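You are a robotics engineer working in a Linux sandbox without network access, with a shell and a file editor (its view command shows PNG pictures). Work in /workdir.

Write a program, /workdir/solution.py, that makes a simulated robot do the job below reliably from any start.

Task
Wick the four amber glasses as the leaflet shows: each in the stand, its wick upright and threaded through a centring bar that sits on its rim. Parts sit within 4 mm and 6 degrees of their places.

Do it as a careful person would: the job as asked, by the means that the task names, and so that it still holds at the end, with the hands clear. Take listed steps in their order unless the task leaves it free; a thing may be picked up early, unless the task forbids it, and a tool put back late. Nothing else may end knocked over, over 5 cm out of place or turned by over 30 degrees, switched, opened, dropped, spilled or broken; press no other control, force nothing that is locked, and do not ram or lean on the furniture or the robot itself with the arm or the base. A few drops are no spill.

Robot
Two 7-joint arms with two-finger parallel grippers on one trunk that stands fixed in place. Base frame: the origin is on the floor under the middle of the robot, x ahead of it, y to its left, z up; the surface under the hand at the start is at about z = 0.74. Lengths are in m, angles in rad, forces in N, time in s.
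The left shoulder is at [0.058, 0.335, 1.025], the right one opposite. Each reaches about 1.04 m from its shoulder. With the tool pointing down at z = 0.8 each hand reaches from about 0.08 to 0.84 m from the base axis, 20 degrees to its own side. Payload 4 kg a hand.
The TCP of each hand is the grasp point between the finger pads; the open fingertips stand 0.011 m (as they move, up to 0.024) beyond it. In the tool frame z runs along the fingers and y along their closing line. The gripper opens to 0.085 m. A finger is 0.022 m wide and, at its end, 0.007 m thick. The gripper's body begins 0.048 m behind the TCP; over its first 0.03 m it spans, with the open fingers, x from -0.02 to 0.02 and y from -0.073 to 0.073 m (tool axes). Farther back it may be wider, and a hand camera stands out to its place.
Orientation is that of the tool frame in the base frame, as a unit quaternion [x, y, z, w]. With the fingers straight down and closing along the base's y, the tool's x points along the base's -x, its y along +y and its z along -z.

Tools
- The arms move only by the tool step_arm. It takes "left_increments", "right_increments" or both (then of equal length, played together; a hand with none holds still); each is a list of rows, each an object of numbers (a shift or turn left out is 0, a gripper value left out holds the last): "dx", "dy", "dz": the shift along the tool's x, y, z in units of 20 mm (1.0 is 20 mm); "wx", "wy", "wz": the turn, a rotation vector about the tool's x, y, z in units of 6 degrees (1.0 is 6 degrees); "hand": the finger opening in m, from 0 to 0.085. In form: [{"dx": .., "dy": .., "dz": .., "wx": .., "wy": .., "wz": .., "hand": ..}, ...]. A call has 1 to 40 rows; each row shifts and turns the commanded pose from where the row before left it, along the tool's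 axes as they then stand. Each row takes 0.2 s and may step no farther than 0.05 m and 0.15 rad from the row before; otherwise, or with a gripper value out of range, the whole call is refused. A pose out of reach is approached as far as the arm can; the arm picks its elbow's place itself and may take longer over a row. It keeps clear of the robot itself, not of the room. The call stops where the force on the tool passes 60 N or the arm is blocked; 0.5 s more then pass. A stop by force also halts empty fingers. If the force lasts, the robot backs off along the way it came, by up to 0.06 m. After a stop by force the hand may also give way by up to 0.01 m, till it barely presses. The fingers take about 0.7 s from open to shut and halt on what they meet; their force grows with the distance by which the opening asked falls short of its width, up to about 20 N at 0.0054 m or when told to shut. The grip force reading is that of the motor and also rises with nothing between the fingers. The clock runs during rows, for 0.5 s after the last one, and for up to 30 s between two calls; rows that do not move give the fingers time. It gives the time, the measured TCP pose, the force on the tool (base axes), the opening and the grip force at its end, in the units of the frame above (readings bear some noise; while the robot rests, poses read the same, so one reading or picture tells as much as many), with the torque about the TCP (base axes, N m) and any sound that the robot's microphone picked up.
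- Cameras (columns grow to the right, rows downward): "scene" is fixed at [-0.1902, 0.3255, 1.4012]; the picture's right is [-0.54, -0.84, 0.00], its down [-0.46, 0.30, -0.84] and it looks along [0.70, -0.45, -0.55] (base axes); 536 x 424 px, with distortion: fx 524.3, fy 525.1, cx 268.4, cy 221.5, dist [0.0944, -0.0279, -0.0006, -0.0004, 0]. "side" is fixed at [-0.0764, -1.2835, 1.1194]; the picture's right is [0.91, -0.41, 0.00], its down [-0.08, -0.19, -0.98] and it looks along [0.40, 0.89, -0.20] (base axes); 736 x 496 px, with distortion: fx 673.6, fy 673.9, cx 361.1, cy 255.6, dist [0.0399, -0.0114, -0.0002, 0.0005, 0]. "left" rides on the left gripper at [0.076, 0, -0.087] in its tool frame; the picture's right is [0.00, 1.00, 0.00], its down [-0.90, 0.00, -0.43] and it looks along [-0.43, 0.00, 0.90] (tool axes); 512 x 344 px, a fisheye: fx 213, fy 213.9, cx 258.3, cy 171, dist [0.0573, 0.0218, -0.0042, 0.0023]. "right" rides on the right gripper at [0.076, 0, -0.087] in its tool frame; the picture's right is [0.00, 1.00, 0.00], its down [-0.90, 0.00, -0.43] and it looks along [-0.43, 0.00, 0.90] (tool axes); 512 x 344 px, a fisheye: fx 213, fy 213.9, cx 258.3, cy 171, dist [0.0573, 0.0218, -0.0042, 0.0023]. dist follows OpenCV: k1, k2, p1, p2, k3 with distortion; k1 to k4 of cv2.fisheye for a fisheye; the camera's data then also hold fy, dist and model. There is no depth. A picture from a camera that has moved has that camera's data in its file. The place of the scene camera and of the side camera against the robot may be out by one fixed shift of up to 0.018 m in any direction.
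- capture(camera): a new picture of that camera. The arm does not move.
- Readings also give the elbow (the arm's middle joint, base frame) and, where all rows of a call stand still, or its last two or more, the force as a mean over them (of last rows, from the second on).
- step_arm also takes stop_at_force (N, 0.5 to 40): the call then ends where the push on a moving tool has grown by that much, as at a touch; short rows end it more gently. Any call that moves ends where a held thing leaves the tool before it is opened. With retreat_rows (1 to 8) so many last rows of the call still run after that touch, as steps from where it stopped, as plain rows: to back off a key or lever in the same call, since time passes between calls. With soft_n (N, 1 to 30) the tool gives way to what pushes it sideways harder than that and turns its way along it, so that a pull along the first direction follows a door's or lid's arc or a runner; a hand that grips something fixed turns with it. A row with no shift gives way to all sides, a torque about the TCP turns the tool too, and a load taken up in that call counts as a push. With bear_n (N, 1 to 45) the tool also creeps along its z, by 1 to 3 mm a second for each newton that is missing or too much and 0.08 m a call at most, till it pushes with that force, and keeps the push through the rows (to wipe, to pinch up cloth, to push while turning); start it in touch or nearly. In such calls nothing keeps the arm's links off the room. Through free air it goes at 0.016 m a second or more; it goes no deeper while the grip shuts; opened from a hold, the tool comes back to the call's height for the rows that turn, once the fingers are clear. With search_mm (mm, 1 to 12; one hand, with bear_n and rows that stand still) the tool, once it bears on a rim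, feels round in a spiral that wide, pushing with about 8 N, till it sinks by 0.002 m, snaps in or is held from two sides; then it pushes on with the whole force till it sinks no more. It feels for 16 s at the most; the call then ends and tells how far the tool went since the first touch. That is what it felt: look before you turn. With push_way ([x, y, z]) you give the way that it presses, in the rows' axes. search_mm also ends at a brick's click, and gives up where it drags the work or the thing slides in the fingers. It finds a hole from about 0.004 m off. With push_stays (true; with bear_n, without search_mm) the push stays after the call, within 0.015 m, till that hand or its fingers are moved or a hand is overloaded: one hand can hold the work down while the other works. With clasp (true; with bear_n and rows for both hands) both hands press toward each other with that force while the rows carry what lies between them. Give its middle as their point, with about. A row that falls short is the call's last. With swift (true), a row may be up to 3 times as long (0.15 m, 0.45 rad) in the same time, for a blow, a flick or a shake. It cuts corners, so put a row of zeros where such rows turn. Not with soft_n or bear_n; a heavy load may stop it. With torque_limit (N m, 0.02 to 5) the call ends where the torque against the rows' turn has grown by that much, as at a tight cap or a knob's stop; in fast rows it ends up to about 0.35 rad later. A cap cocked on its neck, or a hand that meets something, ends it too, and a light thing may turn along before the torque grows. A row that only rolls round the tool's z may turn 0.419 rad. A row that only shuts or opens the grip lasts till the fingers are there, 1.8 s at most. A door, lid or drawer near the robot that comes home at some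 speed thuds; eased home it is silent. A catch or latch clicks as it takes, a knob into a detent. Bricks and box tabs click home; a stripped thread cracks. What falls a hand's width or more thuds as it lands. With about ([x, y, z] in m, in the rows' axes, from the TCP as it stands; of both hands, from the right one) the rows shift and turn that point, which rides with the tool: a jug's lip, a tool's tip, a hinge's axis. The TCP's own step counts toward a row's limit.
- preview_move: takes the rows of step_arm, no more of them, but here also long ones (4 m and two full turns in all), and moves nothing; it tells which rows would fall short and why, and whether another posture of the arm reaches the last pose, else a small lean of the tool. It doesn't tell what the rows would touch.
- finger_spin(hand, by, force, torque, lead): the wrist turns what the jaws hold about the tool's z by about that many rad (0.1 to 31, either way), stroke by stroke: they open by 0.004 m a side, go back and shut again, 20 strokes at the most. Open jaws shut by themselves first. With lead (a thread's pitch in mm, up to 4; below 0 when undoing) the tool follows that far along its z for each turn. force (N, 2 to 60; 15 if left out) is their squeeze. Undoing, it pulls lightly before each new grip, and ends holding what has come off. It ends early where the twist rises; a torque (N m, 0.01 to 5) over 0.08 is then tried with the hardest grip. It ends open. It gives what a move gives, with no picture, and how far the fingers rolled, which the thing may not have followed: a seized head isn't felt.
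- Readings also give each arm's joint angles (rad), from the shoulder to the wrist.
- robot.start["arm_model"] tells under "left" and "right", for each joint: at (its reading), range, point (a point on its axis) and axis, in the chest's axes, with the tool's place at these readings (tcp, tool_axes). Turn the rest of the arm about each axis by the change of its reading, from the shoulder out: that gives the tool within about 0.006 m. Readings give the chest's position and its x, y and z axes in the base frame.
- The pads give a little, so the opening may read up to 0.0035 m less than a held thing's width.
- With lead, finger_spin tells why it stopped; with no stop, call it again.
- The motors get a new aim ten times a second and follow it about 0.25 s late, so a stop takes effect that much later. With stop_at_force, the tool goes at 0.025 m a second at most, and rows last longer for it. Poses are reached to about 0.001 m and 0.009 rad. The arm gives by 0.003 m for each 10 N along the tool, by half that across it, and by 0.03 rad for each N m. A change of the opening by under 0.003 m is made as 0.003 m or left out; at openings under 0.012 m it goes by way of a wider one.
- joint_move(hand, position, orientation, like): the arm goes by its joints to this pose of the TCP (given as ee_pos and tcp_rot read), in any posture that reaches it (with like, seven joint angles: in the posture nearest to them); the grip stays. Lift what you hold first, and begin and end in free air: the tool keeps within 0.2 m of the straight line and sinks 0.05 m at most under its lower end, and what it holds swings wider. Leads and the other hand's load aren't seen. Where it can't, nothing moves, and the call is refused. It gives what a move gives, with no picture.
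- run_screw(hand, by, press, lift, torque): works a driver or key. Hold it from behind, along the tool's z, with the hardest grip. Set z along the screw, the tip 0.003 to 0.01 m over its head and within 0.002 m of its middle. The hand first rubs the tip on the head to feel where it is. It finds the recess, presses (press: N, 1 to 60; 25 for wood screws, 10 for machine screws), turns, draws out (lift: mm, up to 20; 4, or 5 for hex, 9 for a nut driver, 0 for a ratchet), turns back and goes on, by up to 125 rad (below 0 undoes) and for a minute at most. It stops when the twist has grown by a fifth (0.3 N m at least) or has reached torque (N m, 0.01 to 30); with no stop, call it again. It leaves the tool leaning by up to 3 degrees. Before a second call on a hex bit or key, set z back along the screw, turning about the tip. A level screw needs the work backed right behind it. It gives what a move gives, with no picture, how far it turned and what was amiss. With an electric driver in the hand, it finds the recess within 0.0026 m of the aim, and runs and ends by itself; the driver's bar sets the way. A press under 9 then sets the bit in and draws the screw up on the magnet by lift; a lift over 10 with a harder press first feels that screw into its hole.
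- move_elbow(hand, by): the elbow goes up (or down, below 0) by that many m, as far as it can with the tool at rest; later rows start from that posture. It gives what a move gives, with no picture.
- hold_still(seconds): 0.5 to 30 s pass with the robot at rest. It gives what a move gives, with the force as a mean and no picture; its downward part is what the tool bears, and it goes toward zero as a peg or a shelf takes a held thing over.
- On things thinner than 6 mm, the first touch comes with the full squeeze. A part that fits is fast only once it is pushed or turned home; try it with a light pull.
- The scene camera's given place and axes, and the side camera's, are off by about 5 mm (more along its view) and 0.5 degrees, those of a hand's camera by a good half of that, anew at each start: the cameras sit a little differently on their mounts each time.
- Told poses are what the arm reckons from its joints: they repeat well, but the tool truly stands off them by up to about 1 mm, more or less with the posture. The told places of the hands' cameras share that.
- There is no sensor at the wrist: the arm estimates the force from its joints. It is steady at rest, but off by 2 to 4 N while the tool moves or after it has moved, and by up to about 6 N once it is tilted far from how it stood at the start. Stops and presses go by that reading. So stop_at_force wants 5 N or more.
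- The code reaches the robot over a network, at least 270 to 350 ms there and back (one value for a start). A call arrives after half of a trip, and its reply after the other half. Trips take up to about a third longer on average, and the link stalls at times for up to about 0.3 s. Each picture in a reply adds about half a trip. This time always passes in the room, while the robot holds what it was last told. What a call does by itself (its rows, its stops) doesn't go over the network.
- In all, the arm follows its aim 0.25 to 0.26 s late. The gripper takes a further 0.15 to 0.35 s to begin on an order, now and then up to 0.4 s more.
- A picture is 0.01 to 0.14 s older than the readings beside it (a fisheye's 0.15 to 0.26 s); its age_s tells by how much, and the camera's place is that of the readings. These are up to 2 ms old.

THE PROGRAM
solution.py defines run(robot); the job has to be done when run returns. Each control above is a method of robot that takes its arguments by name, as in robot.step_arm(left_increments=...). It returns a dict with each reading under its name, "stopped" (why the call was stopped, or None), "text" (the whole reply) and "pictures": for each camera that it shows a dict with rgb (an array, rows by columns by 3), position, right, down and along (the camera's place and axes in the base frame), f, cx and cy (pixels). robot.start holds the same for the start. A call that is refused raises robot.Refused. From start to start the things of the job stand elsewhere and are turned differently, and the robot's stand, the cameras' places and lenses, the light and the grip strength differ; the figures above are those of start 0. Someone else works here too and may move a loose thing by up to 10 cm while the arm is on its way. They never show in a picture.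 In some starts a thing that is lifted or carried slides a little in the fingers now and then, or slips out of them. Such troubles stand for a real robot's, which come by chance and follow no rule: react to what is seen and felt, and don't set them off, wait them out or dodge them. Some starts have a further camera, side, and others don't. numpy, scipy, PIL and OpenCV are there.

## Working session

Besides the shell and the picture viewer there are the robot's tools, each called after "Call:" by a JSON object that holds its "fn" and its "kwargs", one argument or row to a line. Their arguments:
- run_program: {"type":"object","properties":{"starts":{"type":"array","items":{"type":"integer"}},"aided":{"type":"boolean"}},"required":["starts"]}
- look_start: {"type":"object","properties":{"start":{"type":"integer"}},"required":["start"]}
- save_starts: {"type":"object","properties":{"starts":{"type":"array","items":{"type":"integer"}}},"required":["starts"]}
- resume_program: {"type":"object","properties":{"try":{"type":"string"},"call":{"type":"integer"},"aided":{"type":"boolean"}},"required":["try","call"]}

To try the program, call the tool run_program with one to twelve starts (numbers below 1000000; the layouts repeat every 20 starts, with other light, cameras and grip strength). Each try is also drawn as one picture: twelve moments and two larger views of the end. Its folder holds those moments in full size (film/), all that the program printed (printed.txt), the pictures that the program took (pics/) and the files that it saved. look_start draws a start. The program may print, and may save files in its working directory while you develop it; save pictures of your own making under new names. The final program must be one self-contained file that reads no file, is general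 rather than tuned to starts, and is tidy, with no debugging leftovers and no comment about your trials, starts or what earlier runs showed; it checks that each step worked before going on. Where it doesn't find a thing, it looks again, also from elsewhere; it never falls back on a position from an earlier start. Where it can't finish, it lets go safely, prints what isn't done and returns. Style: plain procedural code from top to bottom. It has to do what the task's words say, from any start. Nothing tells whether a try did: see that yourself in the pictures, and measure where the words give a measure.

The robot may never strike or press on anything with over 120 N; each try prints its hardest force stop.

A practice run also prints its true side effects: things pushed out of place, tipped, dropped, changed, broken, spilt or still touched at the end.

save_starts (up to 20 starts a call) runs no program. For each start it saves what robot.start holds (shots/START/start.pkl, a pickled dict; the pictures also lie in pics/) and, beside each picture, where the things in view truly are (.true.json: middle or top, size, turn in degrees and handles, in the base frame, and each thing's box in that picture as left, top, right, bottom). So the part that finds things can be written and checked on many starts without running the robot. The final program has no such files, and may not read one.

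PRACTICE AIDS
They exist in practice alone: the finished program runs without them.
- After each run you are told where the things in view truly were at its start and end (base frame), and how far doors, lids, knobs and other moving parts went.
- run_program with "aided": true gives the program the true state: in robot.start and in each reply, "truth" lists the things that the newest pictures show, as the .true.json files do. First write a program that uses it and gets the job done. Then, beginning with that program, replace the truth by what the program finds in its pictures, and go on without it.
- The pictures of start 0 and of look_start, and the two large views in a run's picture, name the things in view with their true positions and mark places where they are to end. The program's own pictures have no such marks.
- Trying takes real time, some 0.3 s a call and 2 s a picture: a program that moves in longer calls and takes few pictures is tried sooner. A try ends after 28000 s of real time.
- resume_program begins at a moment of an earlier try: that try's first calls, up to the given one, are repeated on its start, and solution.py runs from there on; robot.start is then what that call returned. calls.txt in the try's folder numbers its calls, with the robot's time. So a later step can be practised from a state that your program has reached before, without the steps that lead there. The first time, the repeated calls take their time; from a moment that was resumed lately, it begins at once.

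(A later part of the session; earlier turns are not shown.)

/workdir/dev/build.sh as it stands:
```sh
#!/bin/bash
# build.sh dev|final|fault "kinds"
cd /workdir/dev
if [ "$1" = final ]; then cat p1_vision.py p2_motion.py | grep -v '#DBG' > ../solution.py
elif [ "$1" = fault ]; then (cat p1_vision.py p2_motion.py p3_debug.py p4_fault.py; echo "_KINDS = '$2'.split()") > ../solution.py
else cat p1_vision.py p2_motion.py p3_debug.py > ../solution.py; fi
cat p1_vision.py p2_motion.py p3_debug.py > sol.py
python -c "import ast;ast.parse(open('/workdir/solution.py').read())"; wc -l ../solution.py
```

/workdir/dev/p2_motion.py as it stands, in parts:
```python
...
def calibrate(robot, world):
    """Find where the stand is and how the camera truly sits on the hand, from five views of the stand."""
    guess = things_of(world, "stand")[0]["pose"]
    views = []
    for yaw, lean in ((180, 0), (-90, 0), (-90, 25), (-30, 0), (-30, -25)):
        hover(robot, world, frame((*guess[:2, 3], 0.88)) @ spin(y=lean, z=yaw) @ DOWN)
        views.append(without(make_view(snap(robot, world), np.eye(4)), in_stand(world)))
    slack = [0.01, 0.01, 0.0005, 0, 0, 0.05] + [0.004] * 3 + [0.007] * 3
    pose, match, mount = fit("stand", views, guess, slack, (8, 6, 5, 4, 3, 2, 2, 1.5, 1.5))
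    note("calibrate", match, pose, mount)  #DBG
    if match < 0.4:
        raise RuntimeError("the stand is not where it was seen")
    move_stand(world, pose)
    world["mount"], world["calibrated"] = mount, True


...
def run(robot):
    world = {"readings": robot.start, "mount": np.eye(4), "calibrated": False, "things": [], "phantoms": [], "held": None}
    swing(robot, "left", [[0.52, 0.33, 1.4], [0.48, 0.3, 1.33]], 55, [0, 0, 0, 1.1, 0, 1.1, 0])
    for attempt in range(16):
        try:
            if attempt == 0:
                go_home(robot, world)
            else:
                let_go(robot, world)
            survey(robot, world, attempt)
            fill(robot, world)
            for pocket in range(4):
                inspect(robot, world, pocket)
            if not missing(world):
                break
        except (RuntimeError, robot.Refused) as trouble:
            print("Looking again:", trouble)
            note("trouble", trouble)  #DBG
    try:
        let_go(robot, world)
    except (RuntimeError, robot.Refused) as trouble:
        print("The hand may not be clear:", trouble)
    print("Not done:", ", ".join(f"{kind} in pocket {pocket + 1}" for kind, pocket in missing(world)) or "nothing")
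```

```bash
cd /workdir; cat dev/p1_vision.py
```

```text
"""Wick four amber glasses: the glasses go into the stand, a wick into each, and a centring bar over each wick.

The right arm does the work and sees with its hand camera. Poses are 4 x 4 matrices in the base frame;
a thing's own frame has its origin in its middle, x along its length and z towards its top.
"""
import cv2
import numpy as np
from numpy.linalg import inv, norm
from scipy.spatial.transform import Rotation

TABLE = 0.74
SIZE = {  # length, width, height, radius of the corners
    "board": (0.8, 0.32, 0.009, 0.001),
    "stand": (0.32, 0.084, 0.028, 0.008),
    "glass": (0.052, 0.052, 0.055, 0.026),
    "wick": (0.02, 0.02, 0.0855, 0.01),
    "bar": (0.064, 0.016, 0.014, 0.003),
}
LIP = 0.0233  # the inner radius of a glass's rim
POCKETS = (-0.117, -0.039, 0.039, 0.117)  # along the stand
SEAT = {"glass": 0.0295, "wick": 0.0508, "bar": 0.059}  # a part's middle over the stand's middle
PARTS = ("glass", "wick", "bar")  # in the leaflet's order
LEAST_MATCH = 0.35  # the share of a part's edges that a close look must show
POSSIBLE, SURE = 0.42, 0.6  # merits of a sighting
SHOULDER = np.array([0.058, -0.335, 1.025])
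DOWN = np.diag([-1.0, 1.0, -1.0, 1.0])  # the tool pointing down, its camera on the robot's side
OPEN = 0.085
SPARE = {"glass": 0.011, "wick": 0.011, "bar": 0.006}  # opening to let go; at a bar, more would catch the rim


# Geometry

def turn(vector):
    return Rotation.from_rotvec(vector).as_matrix()


def spin(x=0.0, y=0.0, z=0.0):
    """Pose turned by so many degrees about z, then about its own y and x."""
    return frame(axes=Rotation.from_euler("ZYX", (z, y, x), degrees=True).as_matrix())


def frame(place=(0, 0, 0), axes=np.eye(3)):
    pose = np.eye(4)
    pose[:3, :3], pose[:3, 3] = axes, place
    return pose


def nudge(six):
    return frame(six[:3], turn(six[3:]))


def raised(pose, by):
    return frame((0, 0, by)) @ pose


def carry(pose, points):
    return np.asarray(points, float) @ pose[:3, :3].T + pose[:3, 3]


def apart(pose, other):
    return norm((pose - other)[:3, 3])


def tilt(pose):
    return np.degrees(np.arccos(np.clip(pose[2, 2], -1, 1)))


def heading(pose):
    return np.degrees(np.arctan2(pose[1, 0], pose[0, 0]))


def levelled(pose):
    """A pose with whichever of its axes is within a few degrees of the vertical made truly so."""
    axis = pose[:3, np.argmax(np.abs(pose[2, :3]))]
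    error = np.cross(axis, (0, 0, np.sign(axis[2])))
    return frame(pose[:3, 3], turn(error) @ pose[:3, :3]) if norm(error) < 0.065 else pose


def ramp(values, low, high):
    return np.clip((values - low) / (high - low), 0, 1)


def grid(low, high, step, z):
    x, y = np.meshgrid(np.arange(low[0], high[0], step), np.arange(low[1], high[1], step), indexing="ij")
    return np.dstack([x, y, np.full_like(x, z)])


def circle(radius, centre=(0, 0, 0), count=48):
    angles = (np.arange(count) + 0.5) * 2 * np.pi / count
    return np.column_stack([np.cos(angles), np.sin(angles), 0 * angles]) * radius + centre


def footprint(kind, z, grow=0.0):
    """Corner points of a thing's level section, grown on all sides."""
    length, width, _, corner = SIZE[kind]
    corner = max(corner + grow, 0.001)
    points = circle(corner, (0, 0, z), 32)
    points[:, :2] += np.sign(points[:, :2]) * (np.array([length, width]) / 2 + grow - corner)
    return points


def spread(corners, count):
    """Evenly spaced points round a closed polygon, and its directions there."""
    sides = np.roll(corners, -1, axis=0) - corners
    lengths = norm(sides, axis=1)
    at = (np.arange(count) + 0.5) / count * lengths.sum()
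    side = np.searchsorted(np.cumsum(lengths), at)
    ways = sides[side] / lengths[side, None]
    return corners[side] + ways * (at - (np.cumsum(lengths) - lengths)[side])[:, None], ways


def surface(kind):
    """Points on a thing's skin."""
    length, width, height, _ = SIZE[kind]
    if kind == "wick":
        return np.vstack([np.linspace((0, 0, -height / 2), (0, 0, height / 2), 18), circle(0.01, (0, 0, -0.042), 12)])
    if kind == "stand":
        return np.vstack([spread(footprint(kind, z, grow), 80)[0] for z, grow in ((-0.014, 0), (0.014, 0), (0.014, -0.02))])
    rings = [spread(footprint(kind, z), 28)[0] for z in np.linspace(-0.5, 0.5, 2 + int(height / 0.02)) * height]
    return np.vstack(rings + [circle(LIP, (0, 0, height / 2), 28)] * (kind == "glass"))


def gap(kind, pose, points):
    """Distance of points from a thing, below zero inside it."""
    length, width, height, corner = SIZE[kind]
    local = np.abs(carry(inv(pose), points)) - (length / 2 - corner, width / 2 - corner, height / 2)
    around = norm(np.maximum(local[..., :2], 0), axis=-1) + np.minimum(local[..., :2].max(-1), 0) - corner
    above = local[..., 2]
    return np.hypot(np.maximum(around, 0), np.maximum(above, 0)) + np.minimum(np.maximum(around, above), 0)


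def height_over(things, points):
    """Height of points over the table, or over the board or the stand with its pockets among these things."""
    floor = np.full(points.shape[:-1], TABLE)
    for thing in things:
        if thing["kind"] not in PARTS:
            local = carry(inv(thing["pose"]), points) * (1, 1, 0)
            top = thing["pose"][2, 3] + SIZE[thing["kind"]][2] / 2
            if thing["kind"] == "stand":
                top = top - 0.012 * (norm(local[..., None, :2] - [(x, 0) for x in POCKETS], axis=-1).min(-1) < 0.028)
            floor = np.maximum(floor, top * (gap(thing["kind"], np.eye(4), local) < 0.001))
    return points[..., 2] - floor


# Pictures

def pixels(view, points):
    """Fisheye pixels of points given in the camera's frame."""
    off = np.hypot(points[..., 0], points[..., 1]) + 1e-12
    angle = np.arctan2(off, points[..., 2])
    scale = angle * np.polyval(view["lens"], angle ** 2) / off
    return view["middle"] + view["focal"] * points[..., :2] * scale[..., None]


def project(view, points):
    return pixels(view, carry(inv(view["pose"]), points))


def sample(image, uv, smooth=cv2.INTER_LINEAR):
    flat = np.asarray(uv, np.float32).reshape(-1, uv.shape[-2], 2)
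    return cv2.remap(image, flat, None, smooth).reshape(uv.shape[:-1] + image.shape[2:])


def make_view(picture, mount):
    """A picture with colours relative to the blue board's, and how far each pixel's sight is clear:
    not at all where the black fingers and the lens's black corners are."""
    axes = np.column_stack([picture[key] for key in ("right", "down", "along")])
    view = {"pose": frame(picture["position"], Rotation.from_matrix(axes).as_matrix()) @ mount,
            "focal": np.array([picture["f"], picture["fy"]]), "middle": np.array([picture["cx"], picture["cy"]]),
            "lens": np.r_[picture["dist"][::-1], 1]}
    rgb = cv2.GaussianBlur(picture["rgb"].astype(np.float32), (0, 0), 0.6)
    ground = sample(rgb, project(view, grid((0.25, -0.6), (0.65, 0.3), 0.01, TABLE))).reshape(-1, 3) + 1
    ground = ground[ground.min(1) >= 0.45 * np.percentile(ground.min(1), 95)]
    blueness = ground[:, 2] / ground[:, 0]
    view["colour"] = rgb / np.median(ground[blueness >= np.percentile(blueness, 65)], axis=0)
    black = cv2.circle(np.ones(rgb.shape[:2], np.uint8), view["middle"].astype(int), int(0.47 * rgb.shape[1]), 0, -1)
    for limb in picture["limbs"]:
        cv2.fillConvexPoly(black, cv2.convexHull(project(view, limb).astype(np.int32)), 1)
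    black = cv2.dilate(black, np.ones((15, 15))) * (view["colour"].max(2) < 0.42)
    view["clear"] = 1 - cv2.dilate(cv2.erode(black, np.ones((9, 9))), np.ones((13, 13))).astype(np.float32)
    view["evidence"] = evidence(view["colour"])
    return view


def without(view, things):
    """The view with what lies behind these things masked out."""
    clear = view["clear"].copy()
    for thing in things:
        hull = cv2.convexHull(project(view, carry(thing["pose"], surface(thing["kind"]))).astype(np.int32))
        screen = cv2.fillConvexPoly(np.ones_like(clear), hull, apart(thing["pose"], view["pose"]))
        clear = np.minimum(clear, cv2.erode(screen, np.ones((5, 5))))
    return dict(view, clear=clear)


def paleness(colour):
    """1 for the wick's white and anything bluer, 0 for wood and amber."""
    return ramp((colour[..., 0] - colour[..., 2]) / (colour[..., 0] + colour[..., 2] + 0.01), 0.46, 0.36)


def evidence(colour):
    """For each kind of thing, how much each pixel looks like it, from 0 to 1."""
    red, green, blue = cv2.split(colour / (colour.sum(2, keepdims=True) + 0.2))
    board = ramp(np.abs(red - blue) + np.abs(green - blue), 0.09, 0.05)
    pink = ramp(red + blue - 2 * green, 0.07, 0.15) * ramp(red - green, 0.05, 0.1) * ramp(blue - green, -0.02, 0.0)
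    brown = ramp(red - green, 0.045, 0.08) * ramp(colour[..., 1], 0.95, 0.8) * (1 - pink)
    warmth, light = ((layer - cv2.medianBlur(np.clip(layer, 0, 255).astype(np.uint8), 27)).astype(np.float32)
                     for layer in (60 + 400 * (red - blue), 100 * colour[..., 1]))
    thin = np.maximum(ramp(np.abs(warmth), 5, 12), ramp(np.abs(light), 6, 16) * (1 - cv2.dilate(board, np.ones((9, 9)))))
    return {"board": board,
            "stand": ramp(red - blue, 0.09, 0.16) * ramp(green - blue, 0.04, 0.08),
            "glass": brown * ramp(red * blue / (green ** 2 + 1e-6), 0.95, 1.01),
            "wick": thin * paleness(colour),
            "bar": pink}


def contrast(cue, inner, outer):
    """How clearly two colours differ in the way that the cue names; 1 is plain to see."""
    if cue == "any":
        return 5 * norm(inner - outer, axis=-1)
    if cue in ("amber", "hollow"):
        inner, outer = (12 * (c[..., 0] - c[..., 2]) / (c[..., 0] + c[..., 2] + 0.1) - 1.2 * c.sum(-1)
                        for c in (inner, outer))
        return inner - outer if cue == "amber" else outer - inner
    return (inner - outer) @ {"warm": (4, 0, -4), "dark": (-3, -3, -3), "pink": (3.5, -7, 3.5), "blue": (-6, -1, 3)}[cue]


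# Fitting a thing's edges to pictures

def line(points, cue, width=0.0):
    """A mark to look for: an edge through these points or, given a width, a stripe."""
    ways = np.gradient(points, axis=0)
    return points, ways / norm(ways, axis=1)[:, None], points.mean(0), cue, width


def outline(sections, eye, cue, count):
    """The mark that the outline of a convex body makes as seen from the eye."""
    body = np.vstack(sections)
    rays = body - eye
    axes = np.linalg.svd(rays.mean(0)[None])[2]
    flat = rays @ axes[1:].T / np.abs(rays @ axes[0])[:, None]
    hull = cv2.convexHull((flat * 1000).astype(np.float32), returnPoints=False)[:, 0]
    return *spread(body[hull], count), body.mean(0), cue, 0.0


def marks(kind, eye):
    """The marks that a thing shows to an eye, all in the thing's own frame."""
    if kind == "board":
        return [(*spread(footprint(kind, 0.0045), 160), np.zeros(3), "blue", 0.0)]
    if kind == "stand":
        pockets = [line(circle(0.026, (x, 0, 0.012)), "dark") for x in POCKETS]
        return [outline([footprint(kind, z, -0.0004) for z in (-0.014, 0.014)], eye, "warm", 200)] + pockets
    if kind == "glass":
        rim, lip, foot = circle(0.0258, (0, 0, 0.0273)), circle(LIP, (0, 0, 0.0273)), circle(0.0234, (0, 0, -0.0275))
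        if eye[2] > 0.5 * norm(eye):
            return [line(rim, "amber"), line(lip, "hollow"), outline([rim, foot], eye, "any", 40)]
        return [outline([rim, foot], eye, "amber", 100)]
    if kind == "bar":
        slab = outline([footprint(kind, z, -0.00015) for z in (-0.002, 0.0068)], eye, "pink", 70)
        hole = circle(0.0022, (0, 0, 0.007), 20) if eye[2] > 0 else circle(0.0052, (0, 0, -0.002), 20)
        return [slab, line(hole, "dark")] if abs(eye[2]) > 0.3 * norm(eye) else [slab]
    rod = line(np.linspace((0, 0, -0.03), (0, 0, 0.041), 30), "any", 0.003)
    return [rod, line(circle(0.01, (0, 0, -0.042), 24), "any")]


def trace(view, seen, mark, reach):
    """Seek a mark up to reach pixels to both sides of where the pose seen by the camera puts it."""
    points, ways, inside, cue, width = mark
    placed = carry(seen, points)
    uv = pixels(view, placed)
    across = (pixels(view, carry(seen, points + 1e-4 * ways)) - uv)[:, ::-1] * (1, -1)
    across /= norm(across, axis=1)[:, None] + 1e-12
    across[np.sum(across * (uv - pixels(view, carry(seen, inside))), axis=1) < 0] *= -1
    steps = np.arange(-reach, reach + 0.01, 0.25)

    def colours(shift):
        spots = uv[:, None] + across[:, None] * (steps[:, None] + np.reshape(shift, (-1, 1, 1)))
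        return sample(view["colour"], spots, cv2.INTER_CUBIC)

    if width:
        half = np.maximum(0.5 * width * view["focal"][0] / norm(placed, axis=1), 0.7)
        core = (colours(-0.4 * half) + colours(0.4 * half)) / 2
        left, right = core - colours(-half - 1), core - colours(half + 1)
        answer = 5 * np.minimum(norm(left, axis=-1), norm(right, axis=-1)) * (np.sum(left * right, axis=-1) > 0)
        answer *= paleness(core)
    else:
        answer = contrast(cue, colours(-0.8), colours(0.8))
    best = np.argmax(answer * (1 - 0.3 * (steps / reach) ** 2), axis=1)
    inner = np.clip(best, 1, len(steps) - 2)
    before, peak, after = (answer[np.arange(len(uv)), inner + k] for k in (-1, 0, 1))
    fraction = np.clip(0.5 * (before - after) / np.minimum(before - 2 * peak + after, -1e-6), -1, 1)
    found = uv + across * (steps[inner] + 0.25 * fraction)[:, None]
    clear = np.minimum(*(sample(view["clear"], spots, cv2.INTER_NEAREST) for spots in (uv, found))) > norm(placed, axis=1)
    return points, found, across, np.clip(peak - 0.15, 0, 1) * (best == inner) * clear, clear


def fit(kind, views, guess, slack, reaches=(7, 5, 4, 3, 2, 1.5)):
    """Refine a pose until the thing's marks lie on the pictures' edges.

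    slack is how far the guess may be out: three shifts and three turns in the thing's frame, and
    perhaps six more for the camera's mount. Gives the pose, the share of marks met and the mount.
    """
    slack = np.r_[slack, np.zeros(12 - len(slack))]
    free, change = np.flatnonzero(slack), np.zeros(12)

    def seen(change):
        mount, pose = nudge(change[6:]), guess @ nudge(change[:6])
        return [inv(view["pose"] @ mount) @ pose for view in views]

    def misses(change):
        return np.concatenate([np.sum((pixels(view, carry(pose, points)) - found) * across, axis=1)
                               for view, pose, (points, found, across, _, _) in zip(views, seen(change), traces)])

    for reach in reaches:
        traces = []
        for view, pose in zip(views, seen(change)):
            traced = [trace(view, pose, mark, reach) for mark in marks(kind, inv(pose)[:3, 3])]
            traces.append([np.concatenate(column) for column in zip(*traced)])
        strength, clear = (np.concatenate([traced[k] for traced in traces]) for k in (3, 4))
        miss = misses(change)
        slope = np.column_stack([(misses(change + 1e-5 * np.eye(12)[k]) - miss) / 1e-5 for k in free])
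        step = np.zeros(len(free))
        for _ in range(6):
            weight = strength / (1 + ((miss + slope @ step) / (0.3 * reach)) ** 2) ** 2
            step = -np.linalg.solve(slope.T * weight @ slope + np.diag(slack[free] ** -2.0),
                                    slope.T @ (weight * miss) + change[free] / slack[free] ** 2)
        change[free] += step
    met = strength @ np.exp(-((miss + slope @ step) / 0.8) ** 2) / max(clear.sum(), 0.4 * len(clear) / len(views))
    return guess @ nudge(change[:6]), met, nudge(change[6:])


# Finding things

def rests(kind, floor, leans=()):
    """Rough poses, with the foot over the origin, in which a thing may rest on a floor at this height; a wick at these leans."""
    middle = frame((0, 0, SIZE[kind][2] / 2))
    if kind == "wick":
        poses = [spin(y=lean, z=way) @ middle
                 for lean in leans for way in np.arange(0, 360, 360 / (1 + 0.75 * lean))]
        return [raised(pose, floor - carry(pose, surface(kind))[:, 2].min()) for pose in poses]
    return [raised(middle, floor) @ spin(z=way)
            for way in range(0, 180, {"board": 2, "stand": 3, "glass": 180, "bar": 10}[kind])]


def likelihood(kind, views, low, high, step, poses, others):
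    """For each spot of a grid, how well the views' colours bear out the best of the poses, and which that is."""
    if kind == "wick":
        inside = np.linspace((0, 0, -0.042), (0, 0, 0.038), 14)
        outside = np.vstack([inside[3::2] + (0, side, 0) for side in (-0.007, 0.007)]
                            + [np.linspace((0, 0, 0.05), (0, 0, 0.065), 6)])
    else:
        heights = {"board": [0.004], "stand": [0.012], "glass": [-0.01, 0.012], "bar": [0.002]}[kind]
        margin = {"board": 0.012, "stand": 0.008, "glass": 0.011, "bar": 0.005}[kind]
        inside, outside = (np.vstack([spread(footprint(kind, z, grow), 32 // len(heights))[0] for z in heights])
                           for grow in (-margin, 1.3 * margin))
    points = np.vstack([inside, outside])
    weights = np.r_[np.full(len(inside), 1 / len(inside)), np.full(len(outside), -0.5 / len(outside))]
    border = int(max(np.abs(carry(pose, points)[:, :2]).max() for pose in poses) / step) + 2
    masks = [np.dstack([view["evidence"][kind], np.ones_like(view["clear"])]) * (view["clear"] == 1)[..., None]
             for view in views]
    floor = -height_over(others, grid(low - border * step, high + border * step, step, 0))
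    layers, best, which = {}, -1.0, 0
    for number, pose in enumerate(poses):
        score = 0.0
        for (x, y, z), weight in zip(carry(pose, points), weights):
            level = round(z / 0.002)
            if level not in layers:
                spots = grid(low - border * step, high + border * step, step, level * 0.002)
                total = sum(sample(mask, project(view, spots)) for view, mask in zip(views, masks))
                votes = total[..., 0] / np.maximum(total[..., 1], min(len(views), 1.5))
                layers[level] = votes * (spots[..., 2] > floor - 0.005)
            layer, row, column = layers[level], border + round(x / step), border + round(y / step)
            score = score + float(weight) * layer[row:row + len(layer) - 2 * border,
                                                  column:column + layer.shape[1] - 2 * border]
        best, which = np.maximum(best, score), np.where(score > best, number, which)
    return best, which


def bar_signs(views, pose):
    """A little extra match for a bar's pose if the lugs are pink and the top, where it shows, is plain."""
    lugs = carry(pose, [(x, y, -0.0055) for x in (-0.018, 0.018) for y in (-0.003, 0.003)])
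    top = carry(pose, [[(side * x, y, 0.007) for x in np.arange(0.003, 0.027, 0.0015)]
                       for side in (-1, 1) for y in (-0.0035, 0.0035)])
    pink, plain = [], []
    for view in views:
        eye = carry(inv(pose), view["pose"][:3, 3])
        light = sample(view["colour"], project(view, top)).sum(-1) + 0.01
        pink.append(sample(view["evidence"]["bar"], project(view, lugs)).mean())
        plain.append((eye[2] > 0.7 * norm(eye)) * (1 - 2 * ramp(np.abs(np.diff(light, 2)).mean() / light.mean(), 0.02, 0.05)))
    return 0.15 * min(pink) + 0.08 * np.mean(plain)


def in_sight(view, kind, pose):
    """The share of a thing that a view shows."""
    points = carry(pose, surface(kind))
    return np.mean(sample(view["clear"], project(view, points), cv2.INTER_NEAREST) > norm(points - view["pose"][:3, 3], axis=1))


def credit(kind, views, pose, others):
    """How far to believe a part's pose, from 0 to 1: it must not be sunk into what it lies on, a glass must be amber,
    unlike an empty pocket, and a lying wick must have two ends, unlike the edge of something long."""
    skin = carry(pose, surface(kind))
    sound = ramp(np.percentile(height_over(others, skin), 5), -0.012, -0.003)
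    if kind == "glass":
        return sound * ramp(max(sample(view["evidence"][kind], project(view, skin)).mean() for view in views), 0.15, 0.35)
    if kind == "bar" or tilt(pose) < 60:
        return sound
    beyond = carry(pose, [np.linspace((0, 0, 0.05), (0, 0, 0.07), 8) * end for end in (1, -1)])
    goes_on = [sample(view["evidence"][kind] * (view["clear"] == 1), project(view, beyond)) for view in views]
    return sound * ramp(np.mean(goes_on, axis=(0, 2)).max(), 0.7, 0.3)


def guesses(kind, rough):
    """Ways in which a part may truly lie about a rough pose, the most likely first."""
    if kind == "glass":
        leans = ((0, 360, 0), (25, 60, 0), (55, 30, 0), (55, 30, 0.012), (88, 30, 0), (180, 360, 0))
        return [frame(rough[:3, 3]) @ spin(y=lean, z=way) @ frame((0, 0, shift))
                for lean, step, shift in leans for way in range(0, 360, step)]
    if kind == "bar":
        slab = frame(carry(rough, (0, 0, 0.002))) @ spin(z=heading(rough))
        return [slab @ spin(x=roll, y=pitch) @ frame((0, 0, -0.002))
                for pitch in (0, 30, -30, 55, -55) for roll in (0, 180, 55, -55, 90, -90)]
    poses = [rough] + [rough @ frame(shift) for shift in circle(0.006, count=6)]
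    if tilt(rough) > 60:
        ends = (rough, rough @ spin(y=180), frame(rough[:3, 3]) @ spin(z=180) @ frame(axes=rough[:3, :3]))
        poses += [end @ frame((0, 0, shift)) for end in ends for shift in np.linspace(-0.024, 0.024, 7)]
    return poses


def settle(kind, views, rough, others):
    """The best pose of a thing near a rough one, whichever side it has up, and its match."""
    if kind in ("board", "stand"):
        return fit(kind, views, rough, (0.02, 0.02, 0, 0, 0, 0.05, 0, 0, 0.004), (10, 8, 6, 4, 3, 2, 1.5))[:2]
    views = sorted(views, key=lambda view: apart(view["pose"], rough) - 0.3 * in_sight(view, kind, rough))[:4]
    slack = {"glass": (0.01, 0.01, 0.01, 0.2, 0.2, 0), "wick": (0.005, 0.005, 0.002, 0.1, 0.1, 0),
             "bar": (0.01, 0.01, 0.01, 0.03, 0.15, 0.2)}[kind]
    fits = []
    for guess in guesses(kind, rough):
        pose, match, _ = fit(kind, views, guess, slack, (11, 7, 5, 4, 3, 2, 1.5)[kind == "wick" or (kind == "glass" and not fits):])
        match *= credit(kind, views, pose, others)
        fits.append((match + (bar_signs(views, pose) if kind == "bar" else 0.1 * pose[2, 2]), match, pose))
        if (len(fits) == 6 and max(entry[1] for entry in fits) > 0.5) if kind == "bar" else (match > 0.5 and tilt(pose) < 5):
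            break
    note("settle", kind, fits)  #DBG
    _, match, pose = max(fits, key=lambda entry: entry[0])
    return pose, match


def likeliest(kind, sightings, most, others):
    """The best of some poses with their merits, at most so many, that lie neither in each other nor in other things."""
    kept = []
    for pose, merit in sorted(sightings, key=lambda sighting: -sighting[1]):
        bodies = [(kind, known) for known, _ in kept] + [(other["kind"], other["pose"]) for other in others]
        if merit > POSSIBLE and all(gap(body, at, pose[:3, 3]) > 0.003 * (body == kind) for body, at in bodies):
            kept.append((pose, merit))
    return kept[:most]


def find(kind, views, middle, half, poses, most, others=()):
    """Poses and merits of the things of a kind, at most so many, in a rectangle and clear of the other things."""
    step = {"board": 0.01, "stand": 0.005, "glass": 0.004, "bar": 0.003, "wick": 0.0015}[kind]
    low, high = np.subtract(middle[:2], half), np.add(middle[:2], half)
    score, which = likelihood(kind, views, low, high, step, poses, others)
    centres = np.array(poses)[which, :3, 3]
    centres[..., :2] += low + step * np.dstack(np.indices(score.shape))
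    for other in others:
        score[gap(other["kind"], other["pose"], centres) < 0] = 0
    found = []
    for _ in range(2 * most + (10 if kind == "wick" else 3)):
        peak = np.unravel_index(np.argmax(score), score.shape)
        if score[peak] < 0.3 or sum(merit > SURE for _, merit in found) == most:
            break
        rough = frame(centres[peak], poses[which[peak]][:3, :3])
        pose, match = settle(kind, views, rough, others)
        note("find", kind, float(score[peak]), match, pose)  #DBG
        merit = (score[peak] + match) / 2
        score[gap(kind, rough, centres) < 0.005] = 0
        if merit > SURE:
            score[gap(kind, pose, centres) < 0.005] = 0
        found = likeliest(kind, found + [(pose, merit)], most, others)
    return found
```

```bash
cd /workdir; cat dev/p3_debug.py dev/p4_fault.py; grep -n "CAL" runs/018_start167/dev_log.txt runs/019_start168/dev_log.txt | cut -c1-250; ls runs/018_start167
```

```text
import pickle as _pickle, time as _time, traceback as _tb
np.set_printoptions(precision=1, suppress=True, linewidth=200)
_F = None; _PICS = []; _N = [0]; _GOAL = [None]
def _p(P): return 'None' if P is None else '(%.4f %.4f %.4f t%.0f h%.0f)' % (*P[:3, 3], tilt(P), heading(P))
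def _t(T):
    lean, yaw, roll, wrist = posture(T)
    return '(%.4f %.4f %.4f yaw%.0f lean%.0f)' % (*T[:3, 3], np.degrees(yaw), np.degrees(norm(lean)))
def _w(*a):
    if _F: print(*a, file=_F, flush=True)
def note(what, *a):
    if what == 'goal': _GOAL[0] = a[0]
    elif what == 'play':
        w, n, stops = a; r = w['readings']; T = hand(w); G = _GOAL[0]; _GOAL[0] = None
        extra = {k: str(v)[:110] for k, v in r.items() if 'out of reach' in k or k == 'heard' or (k == 'stopped' and v)}
        _w('   m%d' % _N[0], n, _t(T), 'err', (T[:3, 3] - G[:3, 3]) * 1e3 if G is not None else '', 'w', r['right_width'], 'F', r['right_wrist_force'], 'q', np.array(r['right_joint angles']), 't%.0f' % r['clock'], extra or '')
    elif what == 'settle': _w('      settle', a[0], ' '.join('%.2f/%.2f/t%.0f' % (f[0], f[1], tilt(f[2])) for f in sorted(a[1], key=lambda f: -f[0])[:3]))
    elif what == 'find': _w('      find', a[0], '%.2f %.2f' % a[1:3], _p(a[3]))
    elif what == 'calibrate': _w('CAL %.2f' % a[0], _p(a[1]), a[2][:3, 3] * 1e3, Rotation.from_matrix(a[2][:3, :3]).as_rotvec() * 1e3); _PICS.append(('mount', a[2]))
    elif what == 'stand': _w('      stand %.2f' % a[0], _p(a[1]))
    elif what == 'inspect':
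        w, kind, pocket, match, pose, place = a
        if match < LEAST_MATCH: pose = None
        off = None if pose is None else inv(place) @ pose
        _w('  INSPECT', kind, pocket, '%.2f' % match, _p(pose), '' if off is None else 'off %s t%.1f h%.1f %s' % (off[:3, 3] * 1e3, tilt(off), heading(off), 'ok' if sits_right(w, kind, pocket, pose, .0026) else 'BAD'))
    elif what == 'survey':
        for t in a[0]['things']: _w('SURVEY', t['kind'], _p(t['pose']), t['pocket'], t['sits'])
    elif what == 'close': _w('  CLOSE', a[0], '%.2f %.2f' % a[1:3], _p(a[3]))
    elif what == 'plan': _w('  PLAN %.2f' % a[0], _t(a[1]) if a[1] is not None else None, a[2])
    elif what == 'held':
        held, tool, fits, match, pose = a; new = inv(tool) @ pose
        _w('  HELD', held['kind'], '%.2f' % match, 'slid', (new[:3, 3] - held['pose'][:3, 3]) * 1e3, np.degrees(Rotation.from_matrix(new[:3, :3] @ held['pose'][:3, :3].T).as_rotvec()), _p(pose), ' '.join('%.2f' % f[1] for f in fits))
        _PICS.append(('held', held['kind'], held['pose'].copy(), tool))
    elif what == 'down': _w('  DOWN', (hand(a[0])[:3, 3] - a[1][:3, 3]) * 1e3, _p(hand(a[0]) @ a[0]['held']['pose']))
    elif what == 'fill': _w('FILL', a[0], a[1], a[2]['kind'], _p(a[2]['pose']), 'cpu %.0f' % _time.process_time())
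    elif what == 'trouble': _w('TROUBLE', a[0])
class _Robot:
    def __init__(s, r): s.r = r; s.start = r.start; s.Refused = r.Refused
    def __getattr__(s, name):
        def call(**k):
            out = getattr(s.r, name)(**k); _N[0] += 1
            if name == 'capture':
                _PICS.append(('pic', _N[0], dict(out['pictures'][k['camera']]), out.get('truth'))); _w('      pic', _N[0])
            if name == 'joint_move': _w('joint_move', out[k['hand'] + '_ee_pos'], out[k['hand'] + '_joint angles'], out[k['hand'] + '_elbow'], out['stopped'])
            return out
        return call
def _verdict(robot):
    T = {}
    for cam in ('scene', 'right'):
        for t in robot.capture(camera=cam).get('truth') or []: T[(t['name'], tuple(t['centre']))] = t
    S = [t for t in T.values() if 'stand' in t['name']]
    if not S: return
    S = frame(S[0]['centre']) @ spin(z=S[0]['yaw'] + 180); out = []; good = True
    for kind, name in (('glass', 'amber glass'), ('wick', 'long wick'), ('bar', 'centring bar')):
        o = []
        for x in POCKETS:
            c = carry(S, (x, 0, SEAT[kind] + 0.0002)); ts = [t for t in T.values() if t['name'] == name]
            t = min(ts, key=lambda t: norm(t['centre'] - c)); d = norm(t['centre'] - c) * 1e3
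            yaw = abs((t['yaw'] - heading(S)) % 180 - 90) if kind == 'bar' else 0
            o.append('%.1f/%d' % (d, max(t['tilt'], yaw))); good &= d < 4 and max(t['tilt'], yaw) < 6
        out.append(kind + ' ' + ' '.join(o))
    for p in (print, _w): p('VERDICT', 'GOOD' if good else 'BAD', ' | '.join(out))
_run = run
def run(robot):
    global _F
    _F = open('dev_log.txt', 'w')
    try: _run(_Robot(robot)); _verdict(robot)
    except BaseException: _w(_tb.format_exc()); raise
    finally: _w('END cpu %.0f' % _time.process_time()); _pickle.dump(_PICS, open('log.pkl', 'wb')); _F.close()


# practice only: drop a part on purpose to exercise the recovery
_play = play
_S = {'rng': None, 'n': {}, 'at': {}}
def play(robot, world, rows, **stops):
    if _S['rng'] is None:
        _S['rng'] = np.random.default_rng(int(robot.start['pictures']['right']['rgb'].astype(np.int64).sum()))
        _S['at'] = {k: int(_S['rng'].integers(1, 5)) for k in _KINDS}
    held, rng = world['held'], _S['rng']
    side = norm(np.sum([[r.get('dx', 0), r.get('dy', 0), r.get('dz', 0)] for r in rows[:1]], 0) @ hand(world)[:2, :3].T)
    if held is not None and not stops and len(rows) >= 7 and side > 0.3:
        k = held['kind']; _S['n'][k] = _S['n'].get(k, 0) + 1
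        if _S['n'][k] == _S['at'].get(k):
            i = int(rng.integers(int(0.45 * (len(rows) - 2)), len(rows) - 3))
            rows = [dict(r) for r in rows[:min(i + 4, len(rows) - 1)]]
            rows[i]['hand'] = min(world['readings']['right_width'] + 0.012, OPEN)
            _play(robot, world, rows); world['held'] = None
            _w('INJECT', k, _t(hand(world)))
            raise RuntimeError('injected drop of ' + k)
    return _play(robot, world, rows, **stops)
runs/018_start167/dev_log.txt:27:CAL 0.38 (0.4683 -0.1701 0.7628 t0 h90) [-0.   1.2 -1.1] [-1.6 -0.1 -0.2]
runs/018_start167/dev_log.txt:55:CAL 0.39 (0.4685 -0.1703 0.7626 t0 h90) [ 0.5  1.3 -1. ] [-0.3 -0.6  0.9]
runs/018_start167/dev_log.txt:83:CAL 0.37 (0.4684 -0.1705 0.7627 t0 h90) [ 0.8  0.7 -0.9] [-3.5 -2.4  1. ]
runs/018_start167/dev_log.txt:111:CAL 0.38 (0.4683 -0.1701 0.7628 t0 h90) [ 0.3  1.2 -1.1] [-1.1 -0.2  0.4]
runs/019_start168/dev_log.txt:28:CAL 0.37 (0.4682 -0.1698 0.7627 t0 h90) [ 0.   1.3 -5.1] [-0.2 -1.1  3.7]
runs/019_start168/dev_log.txt:56:CAL 0.37 (0.4680 -0.1695 0.7629 t0 h90) [-0.4  1.4 -5.3] [ 0.2 -0.   4.5]
runs/019_start168/dev_log.txt:84:CAL 0.36 (0.4682 -0.1698 0.7627 t0 h90) [-0.   1.7 -5.1] [ 1.6  0.3 -0.9]
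runs/019_start168/dev_log.txt:112:CAL 0.36 (0.4683 -0.1699 0.7628 t0 h90) [-0.3  1.6 -5.2] [0.2 1.2 0.9]
calls.txt
dev_log.txt
film
film.png
log.pkl
pics
printed.txt
solution.py
```

```bash
cd /workdir/dev; sed -i 's/    if match < 0.4:$/    if match < 0.3:/' p2_motion.py; grep -n "match < 0.3" p2_motion.py; ./build.sh dev; sed -i 's/for attempt in range(16):/for attempt in range(1, 6):/' ../solution.py; grep -n "for attempt in" ../solution.py
```

```text
287:    if match < 0.3:
1235 ../solution.py
1146:    for attempt in range(1, 6):
```

Call:
{"fn": "resume_program", "kwargs": {
  "try": "017_start167",
  "call": 298,
  "aided": true
}}

```text
start 167: the program ran to its end; ended at 1387 s after 263 calls; force stops 0; side effects: none; picture: runs/020_start167/film.png
truly, at the start (base frame, m): amber glass middle [0.374, 0.109, 0.777], turned -110.0 degrees; long wick middle [0.503, -0.385, 0.792], turned -90.0 degrees; centring bar middle [0.262, -0.347, 0.756], turned -39.0 degrees; amber glass middle [0.575, 0.142, 0.774], turned 81.0 degrees; long wick middle [0.503, -0.46, 0.792], turned -90.0 degrees; centring bar middle [0.246, -0.165, 0.756], turned -72.0 degrees; amber glass middle [0.487, 0.177, 0.777], turned 15.0 degrees; long wick middle [0.433, -0.385, 0.792], turned -90.0 degrees; centring bar middle [0.367, -0.451, 0.756], turned -145.0 degrees; amber glass middle [0.343, -0.087, 0.777], turned -15.0 degrees; long wick middle [0.433, -0.46, 0.792], turned -90.0 degrees; centring bar middle [0.367, -0.538, 0.756], turned 37.0 degrees; pouring stand middle [0.468, -0.17, 0.763], turned -90.0 degrees; blue work board middle [0.403, -0.17, 0.744], turned -90.0 degrees; candle batch leaflet middle [0.699, -0.235, 0.873], turned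 -91.0 degrees
truly, at the end (base frame, m): amber glass middle [0.469, -0.209, 0.793], turned -110.0 degrees; long wick middle [0.469, -0.131, 0.814], turned -90.0 degrees; centring bar middle [0.468, -0.288, 0.822], turned 0.0 degrees; amber glass middle [0.467, -0.052, 0.793], turned 20.0 degrees; long wick middle [0.469, -0.287, 0.814], turned -80.0 degrees; centring bar middle [0.398, -0.1, 0.757], turned -63.0 degrees; amber glass middle [0.469, -0.131, 0.793], turned -5.0 degrees; long wick middle [0.467, -0.053, 0.814], turned -90.0 degrees; centring bar middle [0.467, -0.054, 0.822], turned 0.0 degrees; amber glass middle [0.468, -0.287, 0.793], turned -21.0 degrees; long wick middle [0.467, -0.209, 0.814], turned -90.0 degrees; centring bar middle [0.469, -0.131, 0.822], turned -179.0 degrees; blue work board middle [0.403, -0.17, 0.744], turned -90.0 degrees; pouring stand middle [0.468, -0.17, 0.763], turned -90.0 degrees; candle batch leaflet middle [0.699, -0.235, 0.873], turned -91.0 degrees
Looking again: a bar had to be drawn away from the stand
Looking again: a bar had to be drawn away from the stand
Looking again: a bar had to be drawn away from the stand
Looking again: a bar had to be drawn away from the stand
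Looking again: a bar had to be drawn away from the stand
Not done: bar in pocket 2
VERDICT BAD glass 0.3/0 1.0/0 1.0/0 1.4/0 | wick 1.0/0 1.0/0 1.0/1 1.0/2 | bar 1.0/0 78.0/1 1.0/1 1.4/0
```

Call:
{"fn": "resume_program", "kwargs": {
  "try": "017_start168",
  "call": 341,
  "aided": true
}}

```text
start 168: the program ran to its end; ended at 1195 s after 154 calls; force stops 0; side effects: none; picture: runs/021_start168/film.png
truly, at the start (base frame, m): amber glass middle [0.299, 0.137, 0.777], turned -29.0 degrees; long wick middle [0.503, -0.385, 0.792], turned -90.0 degrees; centring bar middle [0.276, -0.27, 0.756], turned -168.0 degrees; amber glass middle [0.431, 0.193, 0.777], turned -152.0 degrees; long wick middle [0.503, -0.46, 0.792], turned -90.0 degrees; centring bar middle [0.266, -0.07, 0.756], turned 157.0 degrees; amber glass middle [0.299, -0.003, 0.777], turned 170.0 degrees; long wick middle [0.433, -0.385, 0.792], turned -90.0 degrees; centring bar middle [0.297, -0.406, 0.756], turned 24.0 degrees; amber glass middle [0.347, -0.113, 0.777], turned -54.0 degrees; long wick middle [0.433, -0.46, 0.792], turned -90.0 degrees; centring bar middle [0.322, -0.554, 0.756], turned -113.0 degrees; pouring stand middle [0.468, -0.17, 0.763], turned -90.0 degrees; candle batch leaflet middle [0.688, -0.13, 0.873], turned -90.0 degrees; blue work board middle [0.403, -0.17, 0.744], turned -90.0 degrees
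truly, at the end (base frame, m): amber glass middle [0.469, -0.131, 0.793], turned -74.0 degrees; long wick middle [0.468, -0.053, 0.814], turned -90.0 degrees; centring bar middle [0.468, -0.131, 0.822], turned 0.0 degrees; amber glass middle [0.468, -0.054, 0.793], turned -152.0 degrees; long wick middle [0.47, -0.287, 0.814], turned -86.0 degrees; centring bar middle [0.468, -0.053, 0.822], turned 180.0 degrees; amber glass middle [0.467, -0.209, 0.793], turned 125.0 degrees; long wick middle [0.468, -0.131, 0.814], turned -75.0 degrees; centring bar middle [0.47, -0.286, 0.822], turned 0.0 degrees; amber glass middle [0.47, -0.287, 0.793], turned -48.0 degrees; long wick middle [0.467, -0.209, 0.814], turned -90.0 degrees; centring bar middle [0.468, -0.208, 0.822], turned 0.0 degrees; pouring stand middle [0.468, -0.17, 0.763], turned -90.0 degrees; blue work board middle [0.403, -0.17, 0.744], turned -90.0 degrees; candle batch leaflet middle [0.688, -0.13, 0.873], turned -90.0 degrees
Looking again: a wick is not where it was seen
Not done: nothing
VERDICT GOOD glass 2.0/0 1.0/0 1.0/0 1.0/0 | wick 2.0/2 1.0/1 0.0/0 0.0/0 | bar 2.2/0 1.0/0 0.2/0 0.2/0
```

```bash
cd /workdir; grep -n -v "settle\|find \|pic " runs/020_start167/dev_log.txt | grep -n "FILL\|CLOSE\|PLAN\|TROUBLE" | cut -c1-200; echo; awk '/PLAN inf/{c++} c==1' runs/020_start167/dev_log.txt | head -30 | cut -c1-230; echo; grep "FILL\|CLOSE\|PLAN\|TROUBLE" runs/021_start168/dev_log.txt | cut -c1-200
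```

```text
53:94:FILL bar 3 bar (0.3686 -0.4500 0.7569 t1 h35) cpu 14
56:100:  CLOSE bar 0.74 0.76 (0.3672 -0.4506 0.7561 t0 h35)
57:101:  PLAN 1.02 (0.3672 -0.4506 0.7801 yaw-145 lean0) 0.016
76:126:FILL bar 2 bar (0.3689 -0.5367 0.7569 t2 h37) cpu 19
79:132:  CLOSE bar 0.71 0.67 (0.3676 -0.5377 0.7565 t1 h37)
80:133:  PLAN 0.71 (0.3676 -0.5377 0.7785 yaw-143 lean0) 0.016
99:158:FILL bar 0 bar (0.2632 -0.3469 0.7560 t3 h141) cpu 23
102:164:  CLOSE bar 0.80 0.89 (0.2625 -0.3469 0.7564 t0 h140)
103:165:  PLAN 1.50 (0.2656 -0.3495 0.7779 yaw-40 lean12) 0.016
126:195:FILL bar 1 bar (0.3971 -0.0994 0.7566 t89 h118) cpu 30
129:201:  CLOSE bar 0.45 0.44 (0.3976 -0.0998 0.7576 t90 h117)
130:202:  PLAN inf None None
135:207:TROUBLE a bar had to be drawn away from the stand
182:284:FILL bar 1 bar (0.3975 -0.0996 0.7577 t89 h116) cpu 42
186:291:  CLOSE bar 0.48 0.54 (0.3973 -0.0999 0.7566 t90 h116)
187:292:  PLAN inf None None
192:297:TROUBLE a bar had to be drawn away from the stand
239:374:FILL bar 1 bar (0.3969 -0.0997 0.7560 t90 h117) cpu 58
242:380:  CLOSE bar 0.44 0.40 (0.3975 -0.1001 0.7569 t90 h116)
243:381:  PLAN inf None None
248:386:TROUBLE a bar had to be drawn away from the stand
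295:463:FILL bar 1 bar (0.3960 -0.1015 0.7579 t56 h116) cpu 74
298:469:  CLOSE bar 0.57 0.58 (0.3980 -0.1003 0.7588 t90 h117)
299:470:  PLAN inf None None
305:476:TROUBLE a bar had to be drawn away from the stand
352:553:FILL bar 1 bar (0.3977 -0.1005 0.7576 t90 h116) cpu 83
355:559:  CLOSE bar 0.47 0.50 (0.3980 -0.1002 0.7562 t90 h117)
356:560:  PLAN inf None None
361:565:TROUBLE a bar had to be drawn away from the stand

  PLAN inf None None
   m102 14 (0.3981 -0.1004 0.8535 yaw0 lean0) err [ 0.5 -0.6 -0.1] w 0.0 F [1.9, 1.4, 0.0] q [ 0.1  0.6 -0.7  1.9  0.5  0.8  2. ] t1018 
   m103 19 (0.3974 -0.1006 0.7887 yaw0 lean0) err [-0.2 -0.8  7.1] w 0.0 F [-0.5, 1.9, 2.4] q [ 0.2  0.7 -0.6  2.   0.7  0.7  1.9] t1023 {'stopped': 'stopped in row 19 (right hand): the force on the tool changed by as much as was 
   m104 9 (0.3632 -0.1007 0.7888 yaw0 lean0) err [ 0.8 -0.   0.1] w 0.0 F [1.1, 2.1, 0.7] q [ 0.2  0.7 -0.6  2.1  0.7  0.6  1.8] t1026 
   m105 4 (0.3629 -0.1007 0.8188 yaw0 lean0) err [-0.3  0.   0. ] w 0.0 F [0.1, 1.5, -0.7] q [ 0.2  0.6 -0.7  2.   0.6  0.7  1.9] t1028 
TROUBLE a bar had to be drawn away from the stand
   m106 3 (0.3626 -0.1004 0.8186 yaw0 lean0) err  w 0.0109 F [0.0, 2.0, -0.6] q [ 0.2  0.6 -0.7  2.   0.6  0.7  1.9] t1029 
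   m107 6 (0.3625 -0.1009 0.9706 yaw0 lean0) err  w 0.0109 F [0.4, 1.3, -0.7] q [-0.   0.4 -0.9  1.8  0.3  1.1  2.1] t1031 
   m108 16 (0.3790 -0.4902 0.9788 yaw-90 lean0) err [-1.  -0.2 -1.2] w 0.0848 F [0.3, 2.1, 1.1] q [-0.8  0.2 -0.4  1.9  0.1  1.1  1.9] t1036 
      pic 109
   m110 9 (0.5008 -0.3455 0.9795 yaw-90 lean0) err [ 0.8  0.5 -0.5] w 0.0848 F [-0.1, 1.0, 0.0] q [-0.3  0.4 -0.5  1.6  0.2  1.2  1.4] t1039 
      pic 111
   m112 9 (0.3801 -0.2020 0.9809 yaw-90 lean0) err [0.1 0.  0.9] w 0.0848 F [1.0, 1.0, -1.1] q [-0.1  0.2 -0.6  1.9  0.1  1.1  1.1] t1042 
      pic 113
   m114 9 (0.5010 -0.0577 0.9799 yaw-90 lean0) err [ 1.   0.3 -0.1] w 0.0848 F [0.0, 0.2, -0.1] q [ 0.3  0.6 -0.5  1.3  0.3  1.3  0.8] t1046 
      pic 115
   m116 9 (0.3794 0.0854 0.9805 yaw-90 lean0) err [-0.6 -0.6  0.5] w 0.0848 F [1.2, 0.7, -0.1] q [ 0.6  0.6 -0.5  1.3  0.3  1.3  0.4] t1049 
      pic 117
   m118 9 (0.4616 0.1816 0.9720 yaw-90 lean15) err [-0.1  0.5  0.2] w 0.0848 F [0.0, 0.9, -0.2] q [ 0.7  0.7 -0.5  1.1  0.4  1.1  0.4] t1052 
      pic 119
      find board 1.00 0.87 (0.4030 -0.1685 0.7445 t0 h90)
      find stand 0.89 0.63 (0.4683 -0.1699 0.7630 t0 h90)
   m120 21 (0.4689 -0.2874 0.9017 yaw-90 lean0) err [ 0.3 -0.4 -0.2] w 0.0848 F [0.7, 3.2, -0.4] q [-0.3  0.5 -0.5  1.8  0.3  0.9  1.2] t1059 
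      pic 121
   m122 14 (0.4695 -0.2871 0.9022 yaw-180 lean0) err [ 0.9 -0.1  0.3] w 0.0848 F [0.8, 1.6, -0.7] q [ 0.   0.4 -0.1  1.8  0.1  0.9 -0.2] t1064 
      pic 123
      settle glass 0.59/0.49/t1 0.59/0.49/t1 0.58/0.48/t1
  INSPECT glass 0 0.49 (0.4684 -0.2869 0.7925 t1 h120) off [ 0.2 -0.   0.1] t1.1 h-59.9 ok
      settle bar 0.89/0.66/t1 0.74/0.55/t55 0.71/0.56/t179
  INSPECT bar 0 0.66 (0.4681 -0.2876 0.8225 t1 h180) off [0.3 0.6 0.6] t1.3 h-0.4 ok

FILL glass 0 glass (0.4684 -0.2849 0.7925 t1 h-0) cpu 87
  CLOSE glass 0.62 0.61 (0.4683 -0.2850 0.7924 t1 h-0)
  PLAN 0.00 (0.4683 -0.2850 0.8059 yaw-225 lean0) 0.051
FILL bar 1 bar (0.3252 -0.5517 0.7590 t4 h67) cpu 91
  CLOSE bar 0.81 0.78 (0.3221 -0.5534 0.7561 t1 h67)
  PLAN 0.86 (0.3221 -0.5534 0.7800 yaw-113 lean0) 0.016
FILL bar 0 bar (0.4077 -0.2693 0.7578 t1 h80) cpu 96
  CLOSE bar 0.74 0.83 (0.4064 -0.2700 0.7554 t1 h80)
  PLAN inf None None
  CLOSE wick 0.07 0.12 (0.4133 -0.2758 0.7706 t66 h-94)
TROUBLE a wick is not where it was seen
FILL bar 0 bar (0.4066 -0.2692 0.7590 t6 h80) cpu 114
  CLOSE bar 0.70 0.66 (0.4067 -0.2699 0.7561 t0 h81)
  PLAN 2.25 (0.4043 -0.2695 0.7724 yaw-9 lean10) 0.064
```

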